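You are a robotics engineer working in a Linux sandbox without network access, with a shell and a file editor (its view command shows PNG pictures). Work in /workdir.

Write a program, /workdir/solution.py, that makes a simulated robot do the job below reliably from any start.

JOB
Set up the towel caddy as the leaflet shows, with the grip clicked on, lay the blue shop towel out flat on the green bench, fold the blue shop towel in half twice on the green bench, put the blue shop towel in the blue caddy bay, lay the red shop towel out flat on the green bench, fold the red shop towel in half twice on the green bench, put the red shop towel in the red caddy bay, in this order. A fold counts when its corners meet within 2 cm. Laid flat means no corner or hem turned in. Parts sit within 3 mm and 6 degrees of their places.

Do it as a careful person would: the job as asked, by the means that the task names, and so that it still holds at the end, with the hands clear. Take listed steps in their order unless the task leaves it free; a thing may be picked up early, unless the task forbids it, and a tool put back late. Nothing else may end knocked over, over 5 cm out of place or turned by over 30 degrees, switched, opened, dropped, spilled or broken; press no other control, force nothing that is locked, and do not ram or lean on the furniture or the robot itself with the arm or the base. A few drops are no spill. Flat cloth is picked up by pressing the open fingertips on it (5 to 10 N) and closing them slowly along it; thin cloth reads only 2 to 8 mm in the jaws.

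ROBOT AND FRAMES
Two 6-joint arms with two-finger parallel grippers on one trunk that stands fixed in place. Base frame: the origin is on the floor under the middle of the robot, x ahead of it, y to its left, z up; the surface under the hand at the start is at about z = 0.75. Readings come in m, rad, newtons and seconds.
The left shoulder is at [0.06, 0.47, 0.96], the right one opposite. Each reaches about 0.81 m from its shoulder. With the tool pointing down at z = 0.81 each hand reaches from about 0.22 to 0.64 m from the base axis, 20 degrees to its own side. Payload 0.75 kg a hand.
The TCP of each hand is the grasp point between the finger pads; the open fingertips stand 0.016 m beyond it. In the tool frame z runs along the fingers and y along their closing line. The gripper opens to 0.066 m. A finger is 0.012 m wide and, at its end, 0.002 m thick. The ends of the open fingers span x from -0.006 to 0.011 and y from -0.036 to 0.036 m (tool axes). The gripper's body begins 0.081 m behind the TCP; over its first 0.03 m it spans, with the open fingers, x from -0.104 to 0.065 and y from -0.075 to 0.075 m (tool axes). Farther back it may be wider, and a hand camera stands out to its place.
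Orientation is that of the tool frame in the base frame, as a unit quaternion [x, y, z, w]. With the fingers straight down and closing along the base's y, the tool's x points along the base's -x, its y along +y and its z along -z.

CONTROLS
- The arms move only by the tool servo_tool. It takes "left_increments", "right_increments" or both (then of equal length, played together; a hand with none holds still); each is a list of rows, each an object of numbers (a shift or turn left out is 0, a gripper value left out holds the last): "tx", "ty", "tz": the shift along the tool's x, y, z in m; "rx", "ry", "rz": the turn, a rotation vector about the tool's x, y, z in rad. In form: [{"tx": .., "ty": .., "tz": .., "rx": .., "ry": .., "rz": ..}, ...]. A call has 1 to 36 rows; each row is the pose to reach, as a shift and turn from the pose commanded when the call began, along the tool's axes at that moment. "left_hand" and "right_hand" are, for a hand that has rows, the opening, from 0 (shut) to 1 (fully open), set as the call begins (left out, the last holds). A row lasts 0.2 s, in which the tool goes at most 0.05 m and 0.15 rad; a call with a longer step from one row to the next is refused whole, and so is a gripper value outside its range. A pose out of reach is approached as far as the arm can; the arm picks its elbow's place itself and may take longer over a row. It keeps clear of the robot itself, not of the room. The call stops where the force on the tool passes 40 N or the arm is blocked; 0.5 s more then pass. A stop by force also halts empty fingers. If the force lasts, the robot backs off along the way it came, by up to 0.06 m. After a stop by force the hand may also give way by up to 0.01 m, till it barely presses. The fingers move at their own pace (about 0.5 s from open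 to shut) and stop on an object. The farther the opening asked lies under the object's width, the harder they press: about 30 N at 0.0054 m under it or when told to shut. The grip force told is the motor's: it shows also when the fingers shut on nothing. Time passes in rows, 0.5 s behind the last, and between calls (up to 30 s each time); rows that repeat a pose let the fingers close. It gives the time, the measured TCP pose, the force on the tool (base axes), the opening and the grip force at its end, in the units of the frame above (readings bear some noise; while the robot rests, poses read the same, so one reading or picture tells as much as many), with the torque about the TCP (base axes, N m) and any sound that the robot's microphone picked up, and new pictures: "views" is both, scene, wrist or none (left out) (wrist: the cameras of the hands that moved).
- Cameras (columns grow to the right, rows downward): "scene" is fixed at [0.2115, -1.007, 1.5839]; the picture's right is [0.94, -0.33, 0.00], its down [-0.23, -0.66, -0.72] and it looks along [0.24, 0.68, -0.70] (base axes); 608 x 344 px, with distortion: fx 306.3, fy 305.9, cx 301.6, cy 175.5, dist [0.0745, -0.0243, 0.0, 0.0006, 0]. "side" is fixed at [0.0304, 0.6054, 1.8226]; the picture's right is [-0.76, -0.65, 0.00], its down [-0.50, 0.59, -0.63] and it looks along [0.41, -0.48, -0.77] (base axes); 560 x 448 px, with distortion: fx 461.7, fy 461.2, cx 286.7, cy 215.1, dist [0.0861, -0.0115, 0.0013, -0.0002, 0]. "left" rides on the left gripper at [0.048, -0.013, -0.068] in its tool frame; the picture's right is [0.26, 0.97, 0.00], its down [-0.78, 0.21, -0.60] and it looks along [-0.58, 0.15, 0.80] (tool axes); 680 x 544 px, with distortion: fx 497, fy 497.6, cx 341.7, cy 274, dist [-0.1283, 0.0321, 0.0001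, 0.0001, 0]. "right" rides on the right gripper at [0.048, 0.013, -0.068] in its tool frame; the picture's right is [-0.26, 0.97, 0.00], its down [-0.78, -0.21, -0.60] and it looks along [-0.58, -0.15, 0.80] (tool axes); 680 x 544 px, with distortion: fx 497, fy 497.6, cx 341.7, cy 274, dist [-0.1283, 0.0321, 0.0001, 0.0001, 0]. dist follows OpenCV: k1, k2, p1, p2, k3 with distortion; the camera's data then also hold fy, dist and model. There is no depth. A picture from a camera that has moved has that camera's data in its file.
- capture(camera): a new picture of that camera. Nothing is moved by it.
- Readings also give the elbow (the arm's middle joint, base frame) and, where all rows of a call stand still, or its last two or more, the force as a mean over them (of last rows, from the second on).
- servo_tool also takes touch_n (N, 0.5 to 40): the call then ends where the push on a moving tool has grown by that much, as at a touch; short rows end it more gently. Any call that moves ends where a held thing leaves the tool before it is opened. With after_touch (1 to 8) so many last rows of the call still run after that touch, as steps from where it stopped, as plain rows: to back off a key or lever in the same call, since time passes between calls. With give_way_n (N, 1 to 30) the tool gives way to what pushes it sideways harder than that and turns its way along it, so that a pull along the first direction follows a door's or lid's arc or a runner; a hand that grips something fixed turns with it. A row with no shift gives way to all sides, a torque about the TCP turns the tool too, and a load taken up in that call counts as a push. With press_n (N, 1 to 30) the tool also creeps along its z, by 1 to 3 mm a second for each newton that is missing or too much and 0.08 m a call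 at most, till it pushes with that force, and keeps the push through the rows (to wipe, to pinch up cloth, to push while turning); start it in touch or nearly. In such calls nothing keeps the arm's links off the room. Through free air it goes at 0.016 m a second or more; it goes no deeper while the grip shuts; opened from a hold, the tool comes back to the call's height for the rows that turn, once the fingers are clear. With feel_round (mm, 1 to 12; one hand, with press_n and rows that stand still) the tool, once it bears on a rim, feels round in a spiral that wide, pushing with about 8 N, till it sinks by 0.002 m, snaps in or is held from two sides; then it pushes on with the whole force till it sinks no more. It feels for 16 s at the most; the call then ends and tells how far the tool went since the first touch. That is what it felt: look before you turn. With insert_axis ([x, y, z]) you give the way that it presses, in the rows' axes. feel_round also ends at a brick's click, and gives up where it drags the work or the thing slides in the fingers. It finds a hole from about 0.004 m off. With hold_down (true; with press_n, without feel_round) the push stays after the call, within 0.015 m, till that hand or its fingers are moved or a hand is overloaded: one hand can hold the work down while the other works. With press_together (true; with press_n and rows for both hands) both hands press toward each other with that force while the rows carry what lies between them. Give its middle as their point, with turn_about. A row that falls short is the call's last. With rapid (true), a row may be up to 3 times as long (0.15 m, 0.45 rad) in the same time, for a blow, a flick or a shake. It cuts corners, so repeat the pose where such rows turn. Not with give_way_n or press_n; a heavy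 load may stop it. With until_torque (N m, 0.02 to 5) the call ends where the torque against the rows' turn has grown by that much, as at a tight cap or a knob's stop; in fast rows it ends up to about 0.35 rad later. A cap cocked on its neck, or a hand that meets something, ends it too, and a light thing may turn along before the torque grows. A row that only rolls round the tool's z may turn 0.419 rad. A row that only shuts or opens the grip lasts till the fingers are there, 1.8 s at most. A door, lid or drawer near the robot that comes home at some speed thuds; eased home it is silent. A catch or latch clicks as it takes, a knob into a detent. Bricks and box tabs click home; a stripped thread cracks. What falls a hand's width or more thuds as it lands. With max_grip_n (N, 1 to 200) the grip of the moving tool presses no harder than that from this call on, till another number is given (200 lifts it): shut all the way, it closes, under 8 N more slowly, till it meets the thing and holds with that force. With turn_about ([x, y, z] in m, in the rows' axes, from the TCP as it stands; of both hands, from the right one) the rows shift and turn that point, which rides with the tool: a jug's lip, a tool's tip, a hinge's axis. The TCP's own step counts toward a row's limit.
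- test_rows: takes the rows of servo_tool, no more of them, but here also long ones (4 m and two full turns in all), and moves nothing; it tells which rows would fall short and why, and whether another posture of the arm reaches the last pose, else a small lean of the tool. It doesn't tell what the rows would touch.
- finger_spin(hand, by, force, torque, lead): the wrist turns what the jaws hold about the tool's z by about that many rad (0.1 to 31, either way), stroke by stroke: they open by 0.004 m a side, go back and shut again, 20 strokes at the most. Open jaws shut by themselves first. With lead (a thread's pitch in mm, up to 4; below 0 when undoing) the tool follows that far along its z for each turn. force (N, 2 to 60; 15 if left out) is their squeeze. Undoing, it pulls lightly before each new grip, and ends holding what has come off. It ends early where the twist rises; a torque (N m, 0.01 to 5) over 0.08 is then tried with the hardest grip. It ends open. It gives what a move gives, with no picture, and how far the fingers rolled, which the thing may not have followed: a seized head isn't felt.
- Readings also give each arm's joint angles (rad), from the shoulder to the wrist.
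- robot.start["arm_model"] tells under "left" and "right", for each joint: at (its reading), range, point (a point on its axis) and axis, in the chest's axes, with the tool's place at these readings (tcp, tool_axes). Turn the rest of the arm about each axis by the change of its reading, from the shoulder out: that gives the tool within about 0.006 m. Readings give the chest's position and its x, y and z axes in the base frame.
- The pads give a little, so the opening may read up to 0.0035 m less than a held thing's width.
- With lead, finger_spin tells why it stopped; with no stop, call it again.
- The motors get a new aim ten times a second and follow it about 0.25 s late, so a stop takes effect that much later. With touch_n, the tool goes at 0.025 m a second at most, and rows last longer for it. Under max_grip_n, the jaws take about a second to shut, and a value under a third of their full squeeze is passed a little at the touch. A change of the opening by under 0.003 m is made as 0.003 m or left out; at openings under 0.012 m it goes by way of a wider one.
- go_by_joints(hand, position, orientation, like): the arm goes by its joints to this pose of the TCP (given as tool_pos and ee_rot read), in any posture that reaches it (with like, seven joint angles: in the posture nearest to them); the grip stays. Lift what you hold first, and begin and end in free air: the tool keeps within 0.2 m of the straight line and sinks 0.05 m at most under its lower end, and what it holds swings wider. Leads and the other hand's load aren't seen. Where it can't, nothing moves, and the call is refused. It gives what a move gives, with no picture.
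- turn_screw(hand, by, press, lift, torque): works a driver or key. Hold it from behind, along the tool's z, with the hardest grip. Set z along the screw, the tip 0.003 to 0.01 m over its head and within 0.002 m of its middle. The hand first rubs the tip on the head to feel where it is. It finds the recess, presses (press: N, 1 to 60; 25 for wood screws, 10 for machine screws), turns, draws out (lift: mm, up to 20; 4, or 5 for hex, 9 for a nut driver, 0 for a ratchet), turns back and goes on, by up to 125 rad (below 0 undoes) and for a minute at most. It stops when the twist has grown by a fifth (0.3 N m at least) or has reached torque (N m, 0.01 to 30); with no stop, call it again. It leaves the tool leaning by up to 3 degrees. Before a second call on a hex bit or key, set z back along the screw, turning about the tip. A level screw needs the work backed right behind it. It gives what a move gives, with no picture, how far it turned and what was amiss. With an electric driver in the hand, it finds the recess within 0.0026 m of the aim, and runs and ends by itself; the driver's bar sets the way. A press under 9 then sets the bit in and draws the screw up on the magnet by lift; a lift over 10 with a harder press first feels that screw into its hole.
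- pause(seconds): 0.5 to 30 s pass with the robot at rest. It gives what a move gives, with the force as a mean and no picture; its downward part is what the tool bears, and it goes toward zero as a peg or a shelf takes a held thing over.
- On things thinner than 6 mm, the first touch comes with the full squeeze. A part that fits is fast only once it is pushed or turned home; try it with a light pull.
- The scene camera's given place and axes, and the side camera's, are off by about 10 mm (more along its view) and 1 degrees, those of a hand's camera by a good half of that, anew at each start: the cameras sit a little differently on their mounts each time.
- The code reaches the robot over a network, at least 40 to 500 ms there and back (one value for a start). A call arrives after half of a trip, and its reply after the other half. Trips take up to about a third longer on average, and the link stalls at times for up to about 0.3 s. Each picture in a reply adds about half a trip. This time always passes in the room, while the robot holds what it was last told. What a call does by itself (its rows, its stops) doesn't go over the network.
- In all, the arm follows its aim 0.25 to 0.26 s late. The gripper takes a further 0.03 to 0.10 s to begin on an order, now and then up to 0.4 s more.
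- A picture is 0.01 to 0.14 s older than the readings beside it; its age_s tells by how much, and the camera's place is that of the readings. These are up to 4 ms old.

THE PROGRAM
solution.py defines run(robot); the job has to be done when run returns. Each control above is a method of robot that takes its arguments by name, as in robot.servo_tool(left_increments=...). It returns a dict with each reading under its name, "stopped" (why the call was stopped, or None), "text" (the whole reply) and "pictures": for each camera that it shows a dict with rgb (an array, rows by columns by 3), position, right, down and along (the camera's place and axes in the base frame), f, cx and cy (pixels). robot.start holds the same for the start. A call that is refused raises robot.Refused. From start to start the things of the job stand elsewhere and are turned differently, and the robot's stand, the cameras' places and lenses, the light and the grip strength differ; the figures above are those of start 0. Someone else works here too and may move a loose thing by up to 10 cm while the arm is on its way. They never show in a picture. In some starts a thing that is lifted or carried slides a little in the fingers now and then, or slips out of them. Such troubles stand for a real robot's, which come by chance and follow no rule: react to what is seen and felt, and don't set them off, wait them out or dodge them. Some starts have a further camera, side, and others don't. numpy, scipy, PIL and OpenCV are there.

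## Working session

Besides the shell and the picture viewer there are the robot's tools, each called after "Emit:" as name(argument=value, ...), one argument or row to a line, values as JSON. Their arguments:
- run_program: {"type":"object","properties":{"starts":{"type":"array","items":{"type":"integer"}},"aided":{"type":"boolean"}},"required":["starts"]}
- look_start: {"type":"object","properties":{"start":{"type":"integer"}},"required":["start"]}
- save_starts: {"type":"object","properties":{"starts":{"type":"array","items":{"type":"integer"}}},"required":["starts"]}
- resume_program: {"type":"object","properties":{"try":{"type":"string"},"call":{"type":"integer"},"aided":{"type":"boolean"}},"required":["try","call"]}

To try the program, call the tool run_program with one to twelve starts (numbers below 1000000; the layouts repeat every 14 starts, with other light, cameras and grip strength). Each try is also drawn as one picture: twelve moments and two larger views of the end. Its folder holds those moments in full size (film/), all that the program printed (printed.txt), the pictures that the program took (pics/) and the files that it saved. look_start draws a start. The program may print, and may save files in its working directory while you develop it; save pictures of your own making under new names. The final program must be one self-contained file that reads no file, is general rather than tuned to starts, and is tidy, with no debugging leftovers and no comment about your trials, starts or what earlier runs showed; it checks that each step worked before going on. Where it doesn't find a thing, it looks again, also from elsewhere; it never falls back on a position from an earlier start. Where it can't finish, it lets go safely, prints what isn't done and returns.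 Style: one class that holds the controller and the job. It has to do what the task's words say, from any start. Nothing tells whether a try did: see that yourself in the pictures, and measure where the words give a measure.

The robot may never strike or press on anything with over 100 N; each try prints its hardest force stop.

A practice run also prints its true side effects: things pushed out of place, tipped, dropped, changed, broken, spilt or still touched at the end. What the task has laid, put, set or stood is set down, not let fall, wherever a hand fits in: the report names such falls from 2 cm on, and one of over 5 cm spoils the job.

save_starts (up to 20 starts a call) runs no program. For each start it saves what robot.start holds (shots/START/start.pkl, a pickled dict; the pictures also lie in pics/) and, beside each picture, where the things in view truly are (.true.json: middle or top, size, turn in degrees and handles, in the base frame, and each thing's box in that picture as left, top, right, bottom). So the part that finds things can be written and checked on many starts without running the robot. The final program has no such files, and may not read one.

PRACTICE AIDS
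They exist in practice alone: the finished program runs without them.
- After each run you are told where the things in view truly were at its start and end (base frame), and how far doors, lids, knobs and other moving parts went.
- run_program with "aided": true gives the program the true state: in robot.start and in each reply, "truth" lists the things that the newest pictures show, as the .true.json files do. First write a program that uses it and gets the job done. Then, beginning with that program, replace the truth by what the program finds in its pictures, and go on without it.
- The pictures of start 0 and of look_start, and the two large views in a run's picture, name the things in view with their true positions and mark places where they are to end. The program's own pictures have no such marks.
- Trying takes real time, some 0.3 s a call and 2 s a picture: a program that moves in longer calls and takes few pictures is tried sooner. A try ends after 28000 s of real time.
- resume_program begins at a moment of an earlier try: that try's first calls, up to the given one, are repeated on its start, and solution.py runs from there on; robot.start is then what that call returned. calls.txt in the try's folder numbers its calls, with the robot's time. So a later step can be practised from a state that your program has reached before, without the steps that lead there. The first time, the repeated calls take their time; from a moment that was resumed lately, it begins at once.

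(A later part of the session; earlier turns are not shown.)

View /workdir/v/a.png

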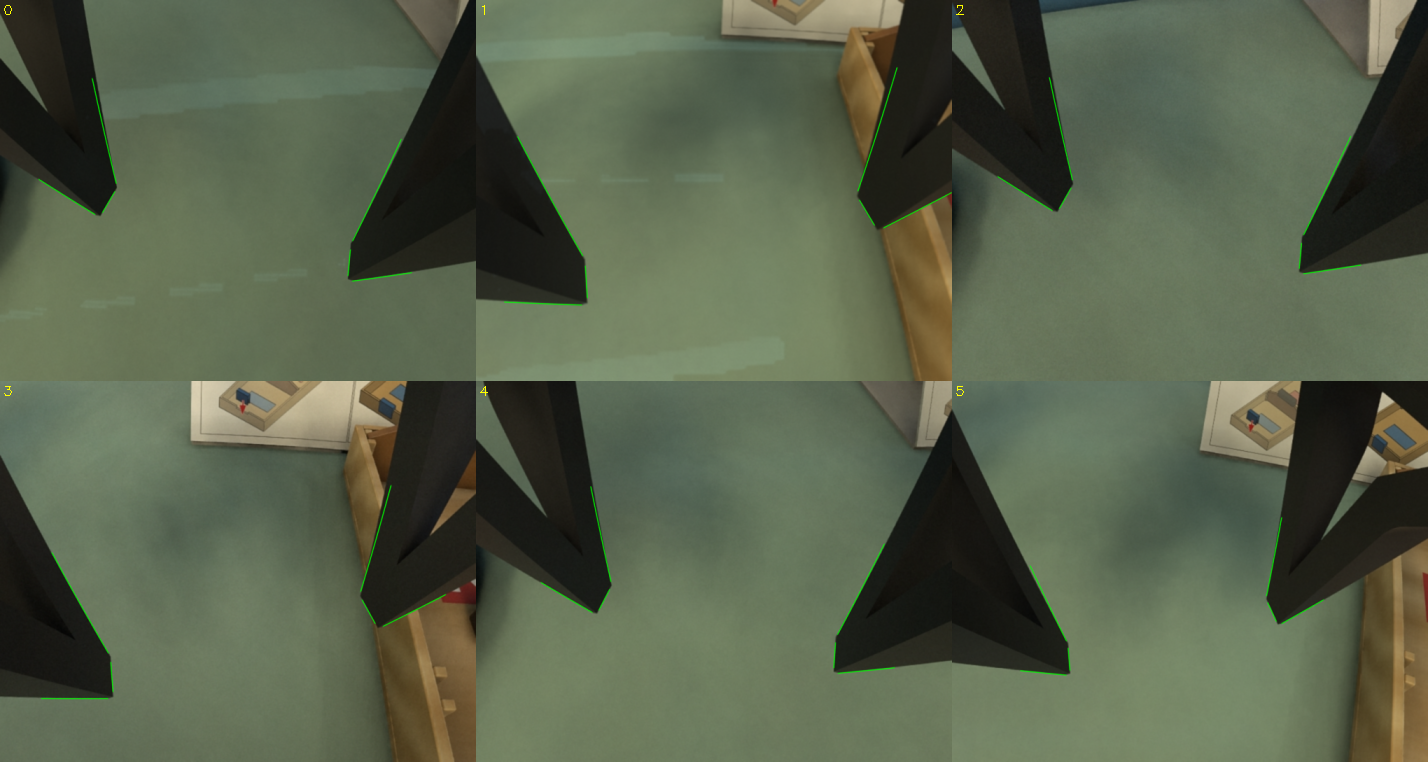

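```bash
cd /workdir && ls && cat src/p0_head.py src/p1_init.py
```

```text
__pycache__
base.py
build.py
cal.pkl
dev.py
fits.pkl
job.py
mont.py
pics
pri.pkl
runs
shots
solution.py
src
start0
t1.py
t2.py
t3.py
t4.py
t5.py
t6.py
v
vis.py
"""Sets up the towel caddy, then flattens, folds and stows the two shop towels.

World coordinates are the robot's base frame. The caddy's frame has its origin on the bench
under the caddy's middle, u along the caddy toward the RED bay, v to the left and z up.
A pose is a pair (position, rotation matrix).
"""
import itertools
from types import SimpleNamespace

import cv2
import numpy as np
from scipy import ndimage
from scipy.optimize import least_squares
from scipy.spatial.transform import Rotation

HANDS = ("left", "right")
UP = np.array([0.0, 0.0, 1.0])
BENCH_Z = 0.75
TIP = 0.016                      # fingertips beyond the TCP
JAW = 0.066                      # full opening

# Arm: the six live joints among the seven readings, and how stiffly their motors hold (N m/rad).
JOINTS = [0, 1, 3, 4, 5, 6]
STIFFNESS = np.array([80.0, 135.0, 200.0, 30.0, 60.0, 12.0])
ROW_TIME, ROW_SHIFT, ROW_TURN, MAX_ROWS = 0.2, 0.049, 0.147, 36

# The caddy, in its own frame.
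CADDY_U, CADDY_V, RIM, FLOOR = 0.206, 0.101, 0.045, 0.006
LABELS = {"red": 0.094, "blue": -0.100}


class JobError(Exception):
    """A step could not be finished."""


def turn(vector):
    """Rotation matrix of a rotation vector."""
    return cv2.Rodrigues(np.asarray(vector, float))[0]


def turn_of(matrix):
    """Rotation vector of a rotation matrix."""
    return Rotation.from_matrix(matrix).as_rotvec()


def unit(vector):
    vector = np.asarray(vector, float)
    return vector / (np.linalg.norm(vector, axis=-1, keepdims=True) + 1e-12)


def wrap(angle):
    return (angle + np.pi) % (2 * np.pi) - np.pi


def heading(angle):
    return np.array([np.cos(angle), np.sin(angle), 0.0])


def bearing(vector):
    return float(np.arctan2(vector[1], vector[0]))


def at(point, height):
    """The point above the bench at this height."""
    return np.array([point[0], point[1], BENCH_Z + height])


def hand_down(yaw, pitch=0.0, roll=0.0):
    """Fingers down, the camera looking toward yaw; pitch leans them ahead, roll to the left."""
    return turn([0, 0, yaw]) @ turn([0, -pitch, 0]) @ turn([roll, 0, 0]) @ np.diag([-1.0, 1.0, -1.0])


def compose(a, b):
    return a[0] + a[1] @ b[0], a[1] @ b[1]


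def invert(a):
    return -a[1].T @ a[0], a[1].T


def blend(a, b, share):
    return a[0] + share * (b[0] - a[0]), turn(share * turn_of(b[1] @ a[1].T)) @ a[1]


def nudge(pose, step):
    """The pose shifted and turned in place by a six-vector in the outer frame."""
    return pose[0] + step[:3], turn(step[3:]) @ pose[1]


def gap(a, b):
    """The six-vector that nudges pose a into pose b."""
    return np.r_[b[0] - a[0], turn_of(b[1] @ a[1].T)]


def project(view, camera, points):
    """Pixels of points, for the view's lens at this camera pose."""
    local = (np.reshape(points, (-1, 3)) - camera[0]) @ camera[1]
    x, y = local[:, :2].T / np.maximum(local[:, 2], 1e-3)
    r2 = np.minimum(x * x + y * y, 2.0)
    k1, k2, p1, p2 = view.dist[:4]
    radial = 1 + k1 * r2 + k2 * r2 * r2
    bent = np.c_[x * radial + 2 * p1 * x * y + p2 * (r2 + 2 * x * x),
                 y * radial + p1 * (r2 + 2 * y * y) + 2 * p2 * x * y]
    return bent * view.lens.diagonal()[:2] + view.lens[:2, 2]


def rays(view, pixels):
    """World directions of pixels."""
    flat = cv2.undistortPoints(np.reshape(pixels, (-1, 1, 2)).astype(float), view.lens, view.dist)[:, 0]
    return np.c_[flat, np.ones(len(flat))] @ view.camera[1].T


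def on_level(view, pixels, height):
    """Where pixels lie if they are at this height over the bench."""
    way = rays(view, pixels)
    return view.camera[0] + way * ((BENCH_Z + height - view.camera[0][2]) / way[:, 2:])


def sample(image, pixels):
    """The image's values at pixels (a two-dimensional array of them), zero outside."""
    pixels = pixels.astype(np.float32)
    return cv2.remap(image, pixels[..., 0], pixels[..., 1], cv2.INTER_LINEAR, borderValue=0)


def chroma(rgb, blur=0.8):
    """Log red/green, log blue/green and brightness."""
    image = cv2.GaussianBlur(rgb.astype(np.float32), (0, 0), blur) + 2
    return np.log(image[..., 0] / image[..., 1]), np.log(image[..., 2] / image[..., 1]), image.max(2)


def edge(start, end, outward, inside, outside, spacing=0.004):
    """A straight edge of a model, between two kinds of colour."""
    start, end = np.array(start, float), np.array(end, float)
    length = np.linalg.norm(end - start)
    along = np.linspace(0.0015, length - 0.0015, max(3, int(length / spacing)))
    return SimpleNamespace(points=start + along[:, None] * unit(end - start), tangent=unit(end - start),
                           outward=np.array(outward, float), inside=inside, outside=outside)


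class TowelJob:
    """The controller of both arms and the job they do."""

    def __init__(self, robot):
        self.robot = robot
        self.state = robot.start
        self.arms = {hand: self.make_arm(hand) for hand in HANDS}
        for hand, arm in self.arms.items():
            picture = robot.start["pictures"][hand]
            arm.command = arm.goal = self.read_pose(hand)
            arm.mount = arm.read_mount = compose(invert(arm.goal), self.read_camera(picture))
            arm.gains = self.white_balance(picture["rgb"])
        self.caddy = None
```

```bash
cd /workdir && cat src/p2_motion.py src/p3_vision.py
```

```text
    # ------------------------------------------------------------------ kinematics

    def make_arm(self, hand):
        start = self.robot.start
        model = start["arm_model"][hand]
        chest, axes = np.array(start["chest position"]), np.array(start["chest axes"]).T
        limits = np.array(model["range"])[JOINTS]
        tool = Rotation.from_matrix(axes @ np.array(model["tool_axes"]).T).as_matrix()
        return SimpleNamespace(
            home=np.array(model["at"])[JOINTS], low=limits[:, 0], high=limits[:, 1],
            points=chest + np.array(model["point"])[JOINTS] @ axes.T,
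            axes=unit(np.array(model["axis"])[JOINTS] @ axes.T),
            tool=(chest + axes @ np.array(model["tcp"]), tool),
            offset=np.zeros(6), way=np.zeros(6), opening=1.0, lost=True)

    def forward(self, hand, q):
        """The tool's pose and Jacobian at these joint angles."""
        arm = self.arms[hand]
        rotation, shift, axes, points = np.eye(3), np.zeros(3), [], []
        for axis, point, angle in zip(arm.axes, arm.points, q - arm.home):
            axes.append(rotation @ axis)
            points.append(rotation @ point + shift)
            rotation = rotation @ turn(axis * angle)
            shift = points[-1] - rotation @ point
        pose = compose((shift, rotation), arm.tool)
        axes = np.array(axes)
        return pose, np.vstack([np.cross(axes, pose[0] - np.array(points)).T, axes.T])

    def inverse(self, hand, pose, seed):
        """Joint angles near the seed for this pose, and how far they miss it."""
        q = np.array(seed, float)
        for _ in range(40):
            now, jacobian = self.forward(hand, q)
            miss = gap(now, pose)
            if np.abs(miss).max() < 1e-5:
                break
            step = np.linalg.solve(jacobian.T @ jacobian + 1e-5 * np.eye(6), jacobian.T @ miss)
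            q += step * min(1.0, 0.4 / np.abs(step).max())
        return q, np.abs(miss).max()

    def posture(self, hand, pose, margin=0.06):
        """Elbow-up joint angles for this pose, or None where it is not comfortably in reach."""
        arm = self.arms[hand]
        side = np.sign(arm.axes[0][2])
        wrist = pose[0] - 0.2 * pose[1][:, 2] - arm.points[1]
        if np.linalg.norm(wrist) > 0.6 - margin / 8:
            return None
        azimuth = bearing(wrist)
        roll = wrap(azimuth - bearing(turn([0, 0, -np.pi / 2]) @ pose[1][:, 1]))
        q, miss = self.inverse(hand, pose, [side * azimuth, 0.3, 1.6, 0.0, 1.3, side * roll])
        inside = (q > arm.low + margin).all() and (q < arm.high - margin).all()
        return q if miss < 1e-4 and inside and q[4] > 0.25 else None

    def read_pose(self, hand):
        return (np.array(self.state[hand + "_tool_pos"]),
                Rotation.from_quat(self.state[hand + "_ee_rot"]).as_matrix())

    def joints(self, hand):
        """The true joint angles: the motors' readings plus their calibrated offsets."""
        seed = np.array(self.state[hand + "_joint angles"])[JOINTS]
        return self.inverse(hand, self.read_pose(hand), seed)[0] + self.arms[hand].offset

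    def pose(self, hand):
        return self.forward(hand, self.joints(hand))[0]

    def width(self, hand):
        return self.state[hand + "_gripper_width"]

    # ---------------------------------------------------------------------- motion

    @staticmethod
    def lag(q, way):
        """How far each joint rests from its command after moving that way (sag and friction)."""
        upper, fore, tool = np.sin([q[1] + 0.197, q[1] + q[2], q[1] + q[2] + q[4]])
        rising = [-2.8, -13.8 + 8.9 * upper + 13.5 * fore + 4.9 * tool, -1.0, -2.3, -4.6, -2.9]
        falling = [2.8, 9.5 + 26.4 * upper + 19.2 * fore + 5.1 * tool, 14.5, 2.3, 3.0, 2.9]
        return (np.array(rising) * (1 + way) + np.array(falling) * (1 - way)) / 2000

    def commands(self, hand, path, forces):
        """Poses to command so that the soft arm follows the path and pushes with the forces."""
        arm = self.arms[hand]
        q = anchor = self.joints(hand)
        way, poses = arm.way.copy(), []
        for pose, force in zip(path, forces):
            q, miss = self.inverse(hand, pose, q)
            if miss > 1e-3 or (q < arm.low).any() or (q > arm.high).any():
                raise JobError(f"the {hand} hand cannot reach {np.round(pose[0], 2)}")
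            moved = np.abs(q - anchor) > 0.0008
            way[moved], anchor = np.sign(q - anchor)[moved], np.where(moved, q, anchor)
            bend = self.forward(hand, q)[1][:3].T @ force / STIFFNESS
            poses.append(self.forward(hand, q - arm.offset - self.lag(q, way) + bend)[0])
        return poses, way

    def servo(self, commands, grip=None, **options):
        """Plays commanded poses, as many for each hand. Returns why it stopped early, if it did."""
        queue = [{hand: self.arms[hand].command for hand in commands}]
        for poses in zip(*commands.values()):
            last, row = queue[-1], dict(zip(commands, poses))
            steps = [gap(last[hand], row[hand]) for hand in commands]
            parts = int(max(max(np.linalg.norm(s[:3]) / ROW_SHIFT, np.linalg.norm(s[3:]) / ROW_TURN)
                            for s in steps) / (2.9 if options.get("rapid") else 1)) + 1
            queue += [{hand: blend(last[hand], row[hand], k / parts) for hand in commands}
                      for k in range(1, parts + 1)]
        for first in range(1, len(queue), MAX_ROWS):
            rows, call = queue[first:first + MAX_ROWS], dict(options)
            for hand in commands:
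                arm = self.arms[hand]
                shifts = [compose(invert(arm.command), row[hand]) for row in rows]
                call[hand + "_increments"] = [
                    dict(zip(("tx", "ty", "tz", "rx", "ry", "rz"), map(float, (*p, *turn_of(r)))))
                    for p, r in shifts]
                if grip and hand in grip:
                    call[hand + "_hand"] = arm.opening = float(np.clip(grip[hand], 0, 1))
            self.state = self.robot.servo_tool(**call)
            for hand in commands:
                self.arms[hand].command = rows[-1][hand]
            if self.state["stopped"]:
                for hand in commands:
                    self.arms[hand].lost = True
                return self.state["stopped"]
        return None

    def jump(self, hand, pose, q=None):
        """Goes by the joints through free air; this also makes the commanded pose known again."""
        arm = self.arms[hand]
        q = self.posture(hand, pose, 0.02) if q is None else q
        if q is None:
            raise JobError(f"the {hand} hand cannot reach {np.round(pose[0], 2)}")
        way = q - self.joints(hand)
        arm.way = np.sign(way) * (np.abs(way) > 0.003)
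        motors = q - arm.offset - self.lag(q, arm.way)
        command = self.forward(hand, motors)[0]
        self.state = self.robot.go_by_joints(
            hand=hand, position=command[0].tolist(), like=np.insert(motors, 2, 0.0).tolist(),
            orientation=Rotation.from_matrix(command[1]).as_quat().tolist())
        arm.command, arm.goal, arm.lost = command, pose, False

    def follow(self, paths, grip=None, forces=None, **options):
        """Follows one pose a row with each hand. Returns why it stopped early, if it did."""
        commands = {}
        for hand, path in paths.items():
            arm = self.arms[hand]
            if arm.lost:
                self.jump(hand, self.pose(hand), self.joints(hand))
            push = (forces or {}).get(hand, np.zeros(3))
            commands[hand], arm.way = self.commands(hand, path, np.broadcast_to(push, (len(path), 3)))
            arm.goal = path[-1]
        return self.servo(commands, grip, **options)

    def move(self, routes, speed=0.2, rest=0, **options):
        """Eases each hand through its waypoints (poses, or points at the same orientation)."""
        legs = {}
        for hand, route in routes.items():
            legs[hand] = [self.pose(hand)]
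            facing = self.arms[hand].goal[1]
            for stop in route if isinstance(route, list) else [route]:
                facing = stop[1] if isinstance(stop, tuple) else facing
                legs[hand].append(stop if isinstance(stop, tuple) else (np.array(stop, float), facing))
        times = np.max([[max(np.linalg.norm(step[:3]) / speed, np.linalg.norm(step[3:]) / 0.62, 0.01)
                         for step in map(gap, leg[:-1], leg[1:])] for leg in legs.values()], axis=0)
        marks = np.r_[0, np.cumsum(times)]
        count = int(np.ceil(marks[-1] / ROW_TIME)) + 1
        pace = np.minimum(1, np.minimum(np.arange(count) + 0.6, np.arange(count, 0, -1) - 0.4))
        places = np.interp(np.cumsum(pace) / pace.sum() * marks[-1], marks, np.arange(len(marks)))
        paths = {hand: [blend(leg[k], leg[k + 1], place - k)
                        for place in places for k in [min(int(place), len(leg) - 2)]] + [leg[-1]] * rest
                 for hand, leg in legs.items()}
        return self.follow(paths, **options)

    def hold(self, hands, rows=1, **options):
        """Keeps the commanded poses for some rows, as while the fingers move."""
        return self.servo({hand: [self.arms[hand].command] * rows for hand in hands}, **options)

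    # ---------------------------------------------------------------------- vision

    @staticmethod
    def read_camera(picture):
        axes = np.array([picture["right"], picture["down"], picture["along"]]).T
        return np.array(picture["position"]), Rotation.from_matrix(axes).as_matrix()

    @staticmethod
    def white_balance(rgb):
        """Channel gains that give the bench its standard colour and brightness."""
        a, b, light = chroma(rgb, 2)
        bench = (light > 55) & (a > -0.34) & (a < 0.12) & (b > -0.45) & (b < -0.06) & (a + b < -0.22)
        if bench.sum() < 3000:
            return np.ones(3, np.float32)
        gains = np.exp([-0.13 - np.median(a[bench]), 0, -0.25 - np.median(b[bench])])
        return (gains * 120 / np.median(rgb[..., 1][bench])).astype(np.float32)

    def make_view(self, hand, picture):
        """A hand camera's picture with its calibrated pose and a mask for each kind of colour."""
        arm = self.arms[hand]
        tool = compose(self.read_camera(picture), invert(arm.read_mount))
        motors = self.inverse(hand, tool, np.array(self.state[hand + "_joint angles"])[JOINTS])[0]
        tool = self.forward(hand, motors + arm.offset)[0]
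        rgb = picture["rgb"] * arm.gains
        a, b, light = chroma(rgb)
        lit = light > 30
        dark = (light < 62) & (np.abs(a - 0.02) < 0.22) & (np.abs(b + 0.1) < 0.24)
        masks = dict(red=(a > 0.55) & (a + b > 0.2) & lit, blue=(b > 0.12) & (a < -0.22) & (b > -0.35 * a) & lit,
                     wood=(a > 0.1) & (b < -0.33) & (a + b < 0) & lit, dark=dark, light=light > 70,
                     green=(a < 0) & (a + b < -0.18) & (b < 0.1) & (light > 18))
        lens = np.array([[picture["f"], 0, picture["cx"]], [0, picture.get("fy", picture["f"]), picture["cy"]],
                         [0, 0, 1]])
        return SimpleNamespace(hand=hand, motors=motors, tool=tool, camera=compose(tool, arm.mount),
                               width=self.width(hand), lens=lens, dist=np.array(picture.get("dist", [0.0] * 5)),
                               rgb=cv2.GaussianBlur(rgb, (0, 0), 0.6), a=a, b=b, light=light,
                               masks={kind: mask.astype(np.float32) for kind, mask in masks.items()})

    def look(self, hand):
        return self.make_view(hand, self.robot.capture(camera=hand)["pictures"][hand])

    @staticmethod
    def trace(view, camera, line, reach):
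        """Seeks a model edge across its projection. Returns its points, their pixels and normals."""
        pixels = project(view, camera, line.points)
        tangent = unit(project(view, camera, line.points + 1e-3 * line.tangent) - pixels)
        normal = tangent[:, ::-1] * [-1, 1]
        normal *= np.sign(((project(view, camera, line.points + 1e-3 * line.outward) - pixels)
                           * normal).sum(1))[:, None]
        steps = np.arange(-reach - 5, reach + 5.1, 0.5)
        across = pixels[:, None] + normal[:, None] * steps[:, None]
        count, rows = len(steps) - 20, np.arange(len(pixels))
        inside, outside = (sample(view.masks[kind], across) for kind in (line.inside, line.outside))
        fits = np.minimum(np.mean([inside[:, k:k + count] for k in range(1, 7)], 0),
                          np.mean([outside[:, k:k + count] for k in range(14, 20)], 0)) > 0.75
        colour = sample(view.rgb, across)
        contrast = np.linalg.norm(colour[:, 12:12 + count] - colour[:, 8:8 + count], axis=2)
        best = np.argmax(fits * contrast * (1 - 0.5 * np.abs(steps[10:-10]) / reach), 1)
        found = fits[rows, best] & ((line.points - camera[0]) @ camera[1][:, 2] > 0.03)
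        window = colour[rows[:, None], best[:, None] + np.arange(4, 17)]
        window = window - window[:, :2].mean(1, keepdims=True)
        change = window[:, -2:].mean(1, keepdims=True)
        share = np.clip((window * change).sum(2) / ((change * change).sum(2) + 1e-6), 0, 1)
        shift = steps[best + 10] + (6.5 - share.sum(1)) / 2
        return line.points[found], (pixels + normal * shift[:, None])[found], normal[found]

    def fit_model(self, view, thing, model, reaches, spread):
        """Fits a thing's world pose to the edges in a view.

        model gives the edges seen from a point in the thing's frame; spread says how far each of the
        six freedoms (in the thing's frame) may differ from the guess.
        """
        prior = np.diag(1 / np.square(spread))
        step, camera = np.zeros(6), compose(invert(thing), view.camera)

        def seen_from(step):
            return compose(invert((step[:3], turn(step[3:]))), camera)

        for reach in reaches:
            traced = [self.trace(view, seen_from(step), line, reach) for line in model(seen_from(step)[0])]
            points, pixels, normals = map(np.concatenate, zip(*traced))
            if len(points) < 10:
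                return None

            def misses(step):
                return ((project(view, seen_from(step), points) - pixels) * normals).sum(1)

            for scale in np.maximum(reach / np.array([2, 4, 8, 8]), 0.6):
                miss = misses(step)
                slopes = np.array([misses(step + 1e-5 * axis) - miss for axis in np.eye(6)]).T / 1e-5
                weighted = slopes.T / (1 + (miss / scale) ** 2) / max(scale, 1) ** 2
                step = step - np.linalg.solve(weighted @ slopes + prior, weighted @ miss + prior @ step)
        camera, good = seen_from(step), np.abs(misses(step)) < 1.2
        slopes = np.array([((project(view, nudge(camera, 1e-5 * axis), points) - project(view, camera, points))
                            * normals).sum(1)[good] for axis in np.eye(6)]) / 1e-5
        return SimpleNamespace(pose=compose(thing, (step[:3], turn(step[3:]))), camera=camera, view=view,
                               support=int(good.sum()), traced=len(points), information=slopes @ slopes.T)

    @staticmethod
    def caddy_edges(eye):
        """The floor labels and the caddy's outline against the bench."""
        lines = []
        for colour, middle in LABELS.items():
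            for side in (-1, 1):
                u, v = middle + side * 0.025, side * 0.055
                lines.append(edge((u, -0.055, 0.0067), (u, 0.055, 0.0067), (side, 0, 0), colour, "wood"))
                lines.append(edge((middle - 0.025, v, 0.0067), (middle + 0.025, v, 0.0067), (0, side, 0),
                                  colour, "wood", 0.003))
        for side in (-1, 1):
            v, z = side * CADDY_V, RIM * (side * eye[1] < CADDY_V)
            lines.append(edge((-CADDY_U, v, z), (CADDY_U, v, z), (0, side, 1 if z else -1), "wood", "green", 0.006))
            for end in (-1, 1):
                u, z = end * CADDY_U, RIM * (end * eye[0] < CADDY_U)
                lines.append(edge((u, side * 0.035, z), (u, v, z), (end, 0, 1 if z else -1), "wood", "green"))
        return lines
```

```bash
cd /workdir && cat src/p4_calib.py dev.py build.py solution.py; cat t3.py
```

```text
    # ----------------------------------------------------------------- calibration

    def solve_calibration(self, sights, finger_sights):
        """Joint offsets, camera mounts and the caddy's place that best explain all the fits.

        Returns each sight's misfit in standard deviations.
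        """
        def whitener(fit, floor):
            covariance = 0.15 * np.linalg.inv(fit.information + np.eye(6)) + np.diag(np.repeat(floor, 3) ** 2)
            return np.linalg.cholesky(np.linalg.inv(covariance)).T

        def unpack(x):
            return ({hand: (x[12 * k:12 * k + 6], nudge(self.arms[hand].read_mount, x[12 * k + 6:12 * k + 12]))
                     for k, hand in enumerate(HANDS)},
                    (self.caddy[0] + [x[24], x[25], 0], turn([0, 0, x[26]]) @ self.caddy[1]))

        def misfits(x):
            arms, caddy = unpack(x)
            rows = []
            for fit, weight in zip(sights, weights):
                offset, mount = arms[fit.view.hand]
                camera = compose(self.forward(fit.view.hand, fit.view.motors + offset)[0], mount)
                rows.append(weight @ gap(fit.camera, compose(invert(caddy), camera)))
            rows += [weight @ gap(fit.camera, arms[fit.view.hand][1])
                     for fit, weight in zip(finger_sights, weights[len(sights):])]
            return np.r_[np.concatenate(rows), x / spread]

        weights = [whitener(fit, (0.0003, 0.001)) for fit in sights]
        weights += [whitener(fit, (0.0001, 0.002)) for fit in finger_sights]
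        spread = np.r_[np.tile([0.015, 0.015, 0.015, 0.06, 0.04, 0.04] + [0.01] * 3 + [0.015] * 3, 2), 0.05, 0.05, 0.2]
        solution = least_squares(misfits, np.zeros(27), x_scale=spread, loss="soft_l1", f_scale=3, max_nfev=12)
        arms, self.caddy = unpack(solution.x)
        for hand, arm in self.arms.items():
            arm.offset, arm.mount = arms[hand]
        return np.sqrt((solution.fun[:6 * len(sights)].reshape(-1, 6) ** 2).mean(1))

import sys,pickle,time,json,glob,os; sys.path.insert(0,'/workdir')
from job import *
from mont import mont
np.set_printoptions(linewidth=200,suppress=True,precision=1)
r=np.radians
class Fake:
    def __init__(s,st): s.start=pickle.load(open(f'/workdir/shots/{st}/start.pkl','rb'))
def loadpic(f):
    p=json.load(open(f[:-4]+'.json')); p['rgb']=cv2.imread(f)[:,:,::-1].copy(); return p
def bgr(v,sc=1,gamma=1):
    im=np.clip(255*(np.maximum(v.rgb[:,:,::-1],0)/255)**gamma,0,255).astype(np.uint8)
    return cv2.resize(im,None,fx=sc,fy=sc,interpolation=cv2.INTER_CUBIC) if sc!=1 else np.ascontiguousarray(im)
def drawsegs(v,thing,segs,im,sc=1,col=(0,255,0)):
    cam=compose(invert(thing),v.camera)
    for a,b in segs:
        P=np.linspace(a,b,12)
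        if ((P-cam[0])@cam[1][:,2]).min()<0.02: continue
        uv=(project(v,cam,P)+0.5)*sc-0.5
        cv2.polylines(im,[(uv*16).round().astype(np.int32)],False,col,1,cv2.LINE_AA,4)
    return im
def rect(u0,u1,v0,v1,z):
    P=[(u0,v0,z),(u1,v0,z),(u1,v1,z),(u0,v1,z)]; return [(np.array(P[i]),np.array(P[(i+1)%4])) for i in range(4)]
def box(u0,u1,v0,v1,z0,z1):
    return rect(u0,u1,v0,v1,z0)+rect(u0,u1,v0,v1,z1)+[(np.array([u,v,z0]),np.array([u,v,z1])) for u in (u0,u1) for v in (v0,v1)]
rot=lambda im: cv2.rotate(im,cv2.ROTATE_180)
def true_caddy(st):
    t=[t for t in json.load(open(f'/workdir/shots/{st%14}/pics/000_right.true.json'))['things'] if t['name']=='towel caddy'][0]
    return (np.array([*t['centre'][:2],0.75]),turn([0,0,r(t['yaw']+90)]))
import glob,sys
src=''.join(open(f).read() for f in sorted(glob.glob('/workdir/src/p*.py')))
open('/workdir/job.py','w').write(src)
if len(sys.argv)>1: open('/workdir/solution.py','w').write(src)
import sys,pickle,time; sys.path.insert(0,'/workdir')
from job import *
np.set_printoptions(linewidth=200,suppress=True,precision=1)
r=np.radians
def run(robot):
    s=TowelJob(robot); L=[]
    def look(h,tag):
        p=robot.capture(camera=h)['pictures'][h]; L.append((h,tag,p,s.width(h),s.state[h+'_joint angles']))
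    s.jump('left',(np.array([.36,.12,1.0]),hand_down(r(-40))));s.jump('right',(np.array([.36,-.2,0.98]),hand_down(r(20))))
    s.move({'left':(np.array([.45,.05,.87]),hand_down(r(-20)))})
    s.move({'right':(np.array([.40,-.2,.87]),hand_down(r(20)))})
    for o in (1,.75,.5,.3,.15,0):
        s.hold(HANDS,3,grip={h:o for h in HANDS})
        for h in HANDS: look(h,'finger')
    s.hold(HANDS,3,grip={h:1 for h in HANDS})
    s.move({'left':np.array([.35,.2,.95])})
    rng=np.random.default_rng(0)
    for k in range(12):
        G={'left':(rng.uniform([.25,.1,.85],[.5,.2,.9]),hand_down(r(-40))),'right':(rng.uniform([.22,-.42,.87],[.6,-.35,.9]),hand_down(r(90)))}
        if k%2: G={h:(s.arms[h].goal[0]+rng.normal(0,.002,3),G[h][1]) for h in G}
        if k==0: s.move({'right':np.array([.4,-.3,.9])})
        s.move(G); o={h:[] for h in G}
        for i in range(5):
            for h in G: o[h].append(str(gap(s.pose(h),G[h])[:3]*1000))
            if s.settle(G,0.0007,1): break
        for h in G: print(h[0],*o[h],s.arms[h].trim.ravel()*1000 if k==11 else '')
    s.move({'right':(np.array([.25,-.47,1.1]),hand_down(0))})
    n=0
    while n<24:
        p=rng.uniform([.25,-.14,.9],[.5,.1,1.15]); R=hand_down(r(rng.uniform(-190,20)),r(rng.uniform(-30,45)),r(rng.uniform(-55,55)))
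        if s.posture('left',(p,R),0.15) is None: continue
        cam=p+R@[.048,-.013,-.068]; ax=R@[-.58,.15,.8]
        if np.degrees(np.arccos(ax@unit([.41,-.39,.77]-cam)))>10: continue
        try: s.jump('left',(p,R))
        except robot.Refused as e: print(e); continue
        look('left','caddy'); n+=1
    pickle.dump(L,open('L.pkl','wb'))
from dev import *
G=np.array([0.0,0.0105,0.016,0.0004,-0.16,0.23,0.33,0.001,0.0])
def fingers(G,w):
    xa,xb,zt,e,da,dbx,dby,t,dz=G; L=[]
    for s in (-1,1):
        y=s*(w/2+e); A=np.array([xa,y,zt]); B=np.array([xb,y,zt+dz]); B2=B+[0,s*t,0]
        L+=[edge(A,B,(0,0,1),'dark','light',0.0008),edge(A,A+0.035*np.array([da,0,-1]),(-1,0,0),'dark','light',0.002),edge(B2,B2+0.02*np.array([dbx,s*dby,-1]),(0.3,s*0.3,1),'dark','light',0.0015)]
    return L
data=[]; PRI=pickle.load(open('pri.pkl','rb'))
for st in (0,3,7):
    s=TowelJob(Fake(st)); L=pickle.load(open(f'runs/006_start{st}/L.pkl','rb'))
    for h in HANDS:
        V=[]
        for x in L:
            if x[0]==h and x[1]=='finger' and x[3]>0.03:
                s.state=dict(s.state); s.state[h+'_joint angles']=x[4]; s.state[h+'_gripper_width']=x[3]; V.append(s.make_view(h,x[2]))
        data.append([st,h,V,s.arms[h].read_mount,np.zeros(6)])
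for reach in (40,20,10,5,4,3,3):
    obs=[]
    for d in data:
        st,h,V,M,x=d
        if reach>=40:
            v=V[0]; f=s.fit_model(v,v.tool,lambda e:fingers(G,v.width),(80,50,30,20),[.01,.01,.01,.02,.02,.02]); d[4]=x=gap(M,f.camera)
        o=[]
        for v in V:
            for k,line in enumerate(fingers(G,v.width)):
                P,uv,n=s.trace(v,nudge(M,x),line,reach); idx=[np.argmin(np.linalg.norm(line.points-p,axis=1)) for p in P]
                o.append((v,k,np.array(idx,int),uv,n))
        obs.append(o)
    def res(z):
        R=[]; g=z[:9]
        for i,(d,o) in enumerate(zip(data,obs)):
            x=z[9+6*i:15+6*i]; cam=nudge(d[3],x); F={id(v):fingers(g,v.width) for v in d[2]}
            for v,k,idx,uv,n in o:
                P=F[id(v)][k].points; R.append(((project(v,cam,P[np.minimum(idx,len(P)-1)])-uv)*n).sum(1))
            m,W=PRI[d[0],d[1]]; R.append(W@(x-m)*1.0)
        return np.concatenate(R)
    z=least_squares(res,np.r_[G,np.concatenate([d[4] for d in data])],loss='soft_l1',f_scale=max(0.4,reach/8),x_scale=np.r_[[1e-3]*4,[.05]*3,1e-3,1e-3,np.tile([1e-3]*3+[5e-3]*3,6)],max_nfev=25)
    G=z.x[:9]
    for i,d in enumerate(data): d[4]=z.x[9+6*i:15+6*i]
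    print(reach,G*1000,np.median(np.abs(z.fun)),len(z.fun))
ims=[]
for st,h,V,M,x in data:
    print(st,h,x*1000,(x-PRI[st,h][0])*1000)
    v=V[0]; v.camera=nudge(M,x); ims.append(rot(drawsegs(v,(np.zeros(3),np.eye(3)),[(l.points[0],l.points[-1]) for l in fingers(G,v.width)],bgr(v))))
mont(ims,'v/a.png',3,0.7)
```

View /workdir/start0/pics/000_side.png

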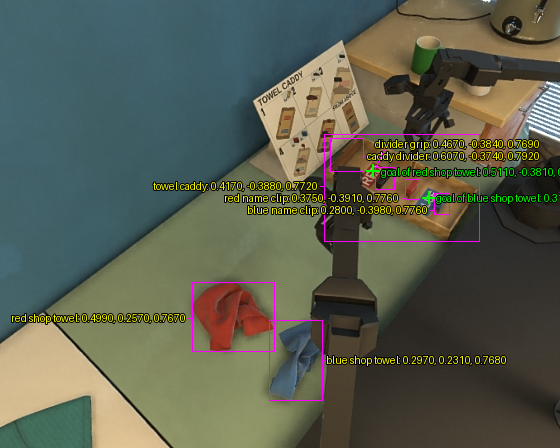

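```bash
cd /workdir && cat shots/0/pics/000_side.true.json | head -c 5000; echo; ls runs; ls runs/002_start0 runs/002_start0/pics | head -80; cat t5.py t6.py
```

```text
{"time_s": 0.0, "things": [{"name": "towel caddy", "centre": [0.417, -0.388, 0.772], "size": [0.202, 0.412, 0.045], "yaw": -86.0, "tilt": 0, "foot_top_z": [0.75, 0.795], "box": [324, 134, 479, 241]}, {"name": "caddy divider", "centre": [0.607, -0.374, 0.792], "size": [0.188, 0.008, 0.072], "yaw": -86.0, "tilt": 0, "foot_top_z": [0.756, 0.828], "box": [330, 138, 363, 171]}, {"name": "blue name clip", "centre": [0.28, -0.398, 0.776], "size": [0.05, 0.015, 0.04], "yaw": -86.0, "tilt": 0, "foot_top_z": [0.756, 0.796], "box": [434, 193, 449, 214]}, {"name": "red name clip", "centre": [0.375, -0.391, 0.776], "size": [0.05, 0.015, 0.04], "yaw": -86.0, "tilt": 0, "foot_top_z": [0.756, 0.796], "box": [405, 179, 419, 199]}, {"name": "divider grip", "centre": [0.467, -0.384, 0.769], "size": [0.084, 0.02, 0.026], "yaw": -86.0, "tilt": 0, "foot_top_z": [0.756, 0.782], "box": [375, 167, 394, 189]}, {"name": "blue shop towel", "centre": [0.297, 0.231, 0.768], "corners": [[0.311, 0.111, 0.751], [0.3, 0.345, 0.757], [0.255, 0.323, 0.759], [0.245, 0.111, 0.751]], "top_z": 0.808, "own_corners": [[0.32, 0.31, 0.751], [0.263, 0.245, 0.751], [0.245, 0.111, 0.751], [0.38, 0.222, 0.751]], "lies_open": 0.24, "box": [269, 320, 322, 400]}, {"name": "green bench", "top": [0.52, -0.05, 0.75], "size": [1.18, 0.68], "yaw": -90.0}, {"name": "blue caddy bay", "top": [0.318, -0.395, 0.756], "size": [0.178, 0.178], "yaw": -86.0}, {"name": "red shop towel", "centre": [0.499, 0.257, 0.767], "corners": [[0.546, 0.196, 0.77], [0.596, 0.307, 0.756], [0.478, 0.359, 0.751], [0.396, 0.22, 0.752]], "top_z": 0.797, "own_corners": [[0.396, 0.22, 0.752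], [0.456, 0.223, 0.751], [0.594, 0.3, 0.751], [0.478, 0.359, 0.751]], "lies_open": 0.28, "box": [192, 282, 274, 351]}, {"name": "red caddy bay", "top": [0.511, -0.381, 0.756], "size": [0.178, 0.178], "yaw": -86.0}]}
002_start0
003_start0
004_start0
004_start1
004_start2
005_start0
005_start3
005_start7
006_start0
006_start3
006_start7
runs/002_start0:
calls.txt
film
film.png
pics
printed.txt
solution.py

runs/002_start0/pics:
000_left.json
000_left.png
000_right.json
000_right.png
000_scene.json
000_scene.png
000_side.json
000_side.png
002_right.json
002_right.png
004_right.json
004_right.png
007_right.json
007_right.png
009_right.json
009_right.png
011_right.json
011_right.png
014_right.json
014_right.png
016_right.json
016_right.png
018_right.json
018_right.png
021_right.json
021_right.png
023_right.json
023_right.png
025_right.json
025_right.png
028_right.json
028_right.png
from dev import *
out=pickle.load(open('cal.pkl','rb'))
for st,(S,cal,cad) in out.items():
    s=TowelJob(Fake(st)); T=true_caddy(st)
    for h in HANDS:
        F=[f for f in S if f.view.hand==h]
        W=[np.linalg.cholesky(np.linalg.inv(0.15*np.linalg.inv(f.information+np.eye(6))+np.diag(np.repeat((.0003,.001),3)**2))).T for f in F]
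        for name,sp in (('fixed',[1e-4]*6),('xy',[.02,.02,1e-5,1e-5,1e-5,1e-5]),('xyz',[.02,.02,.02,1e-5,1e-5,1e-5]),('all',[.02]*3+[.02,.02,1e-5])):
            spread=np.r_[[.03,.03,.03,.06,.04,.04],[.01]*3,[.015]*3,sp]
            def res(x):
                m=nudge(s.arms[h].read_mount,x[6:12]); c=invert(nudge(T,x[12:]))
                return np.r_[np.concatenate([w@gap(f.camera,compose(c,compose(s.forward(h,f.view.motors+x[:6])[0],m))) for f,w in zip(F,W)]),x/spread]
            z=least_squares(res,np.zeros(18),x_scale=spread,loss='soft_l1',f_scale=3)
            print(st,h,name,f'{np.median(np.sqrt((z.fun[:-18].reshape(-1,6)**2).mean(1))):.2f}',z.x[:6]*1000,z.x[6:12]*1000,z.x[12:]*1000,z.nfev)
from dev import *
out=pickle.load(open('cal.pkl','rb')); PRI={}
for st,(S,cal,cad) in out.items():
    s=TowelJob(Fake(st)); T=true_caddy(st)
    for h in HANDS:
        F=[f for f in S if f.view.hand==h]
        W=[np.linalg.cholesky(np.linalg.inv(0.15*np.linalg.inv(f.information+np.eye(6))+np.diag(np.repeat((.0003,.001),3)**2))).T for f in F]
        spread=np.r_[[.03,.015,.015,.06,.04,.04],[.01]*3,[.015]*3,[.01,.01,.004,.005,.005,1e-5]]
        def res(x):
            m=nudge(s.arms[h].read_mount,x[6:12]); c=invert(nudge(T,x[12:]))
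            return np.r_[np.concatenate([w@gap(f.camera,compose(c,compose(s.forward(h,f.view.motors+x[:6])[0],m))) for f,w in zip(F,W)]),x/spread]
        z=least_squares(res,np.zeros(18),x_scale=spread,loss='soft_l1',f_scale=3)
        C=np.linalg.inv(z.jac.T@z.jac)[6:12,6:12]; PRI[st,h]=(z.x[6:12],np.linalg.cholesky(np.linalg.inv(C)).T)
        print(st,h,z.x[6:12]*1000,np.sqrt(np.diag(C))*1000)
pickle.dump(PRI,open('pri.pkl','wb'))
```

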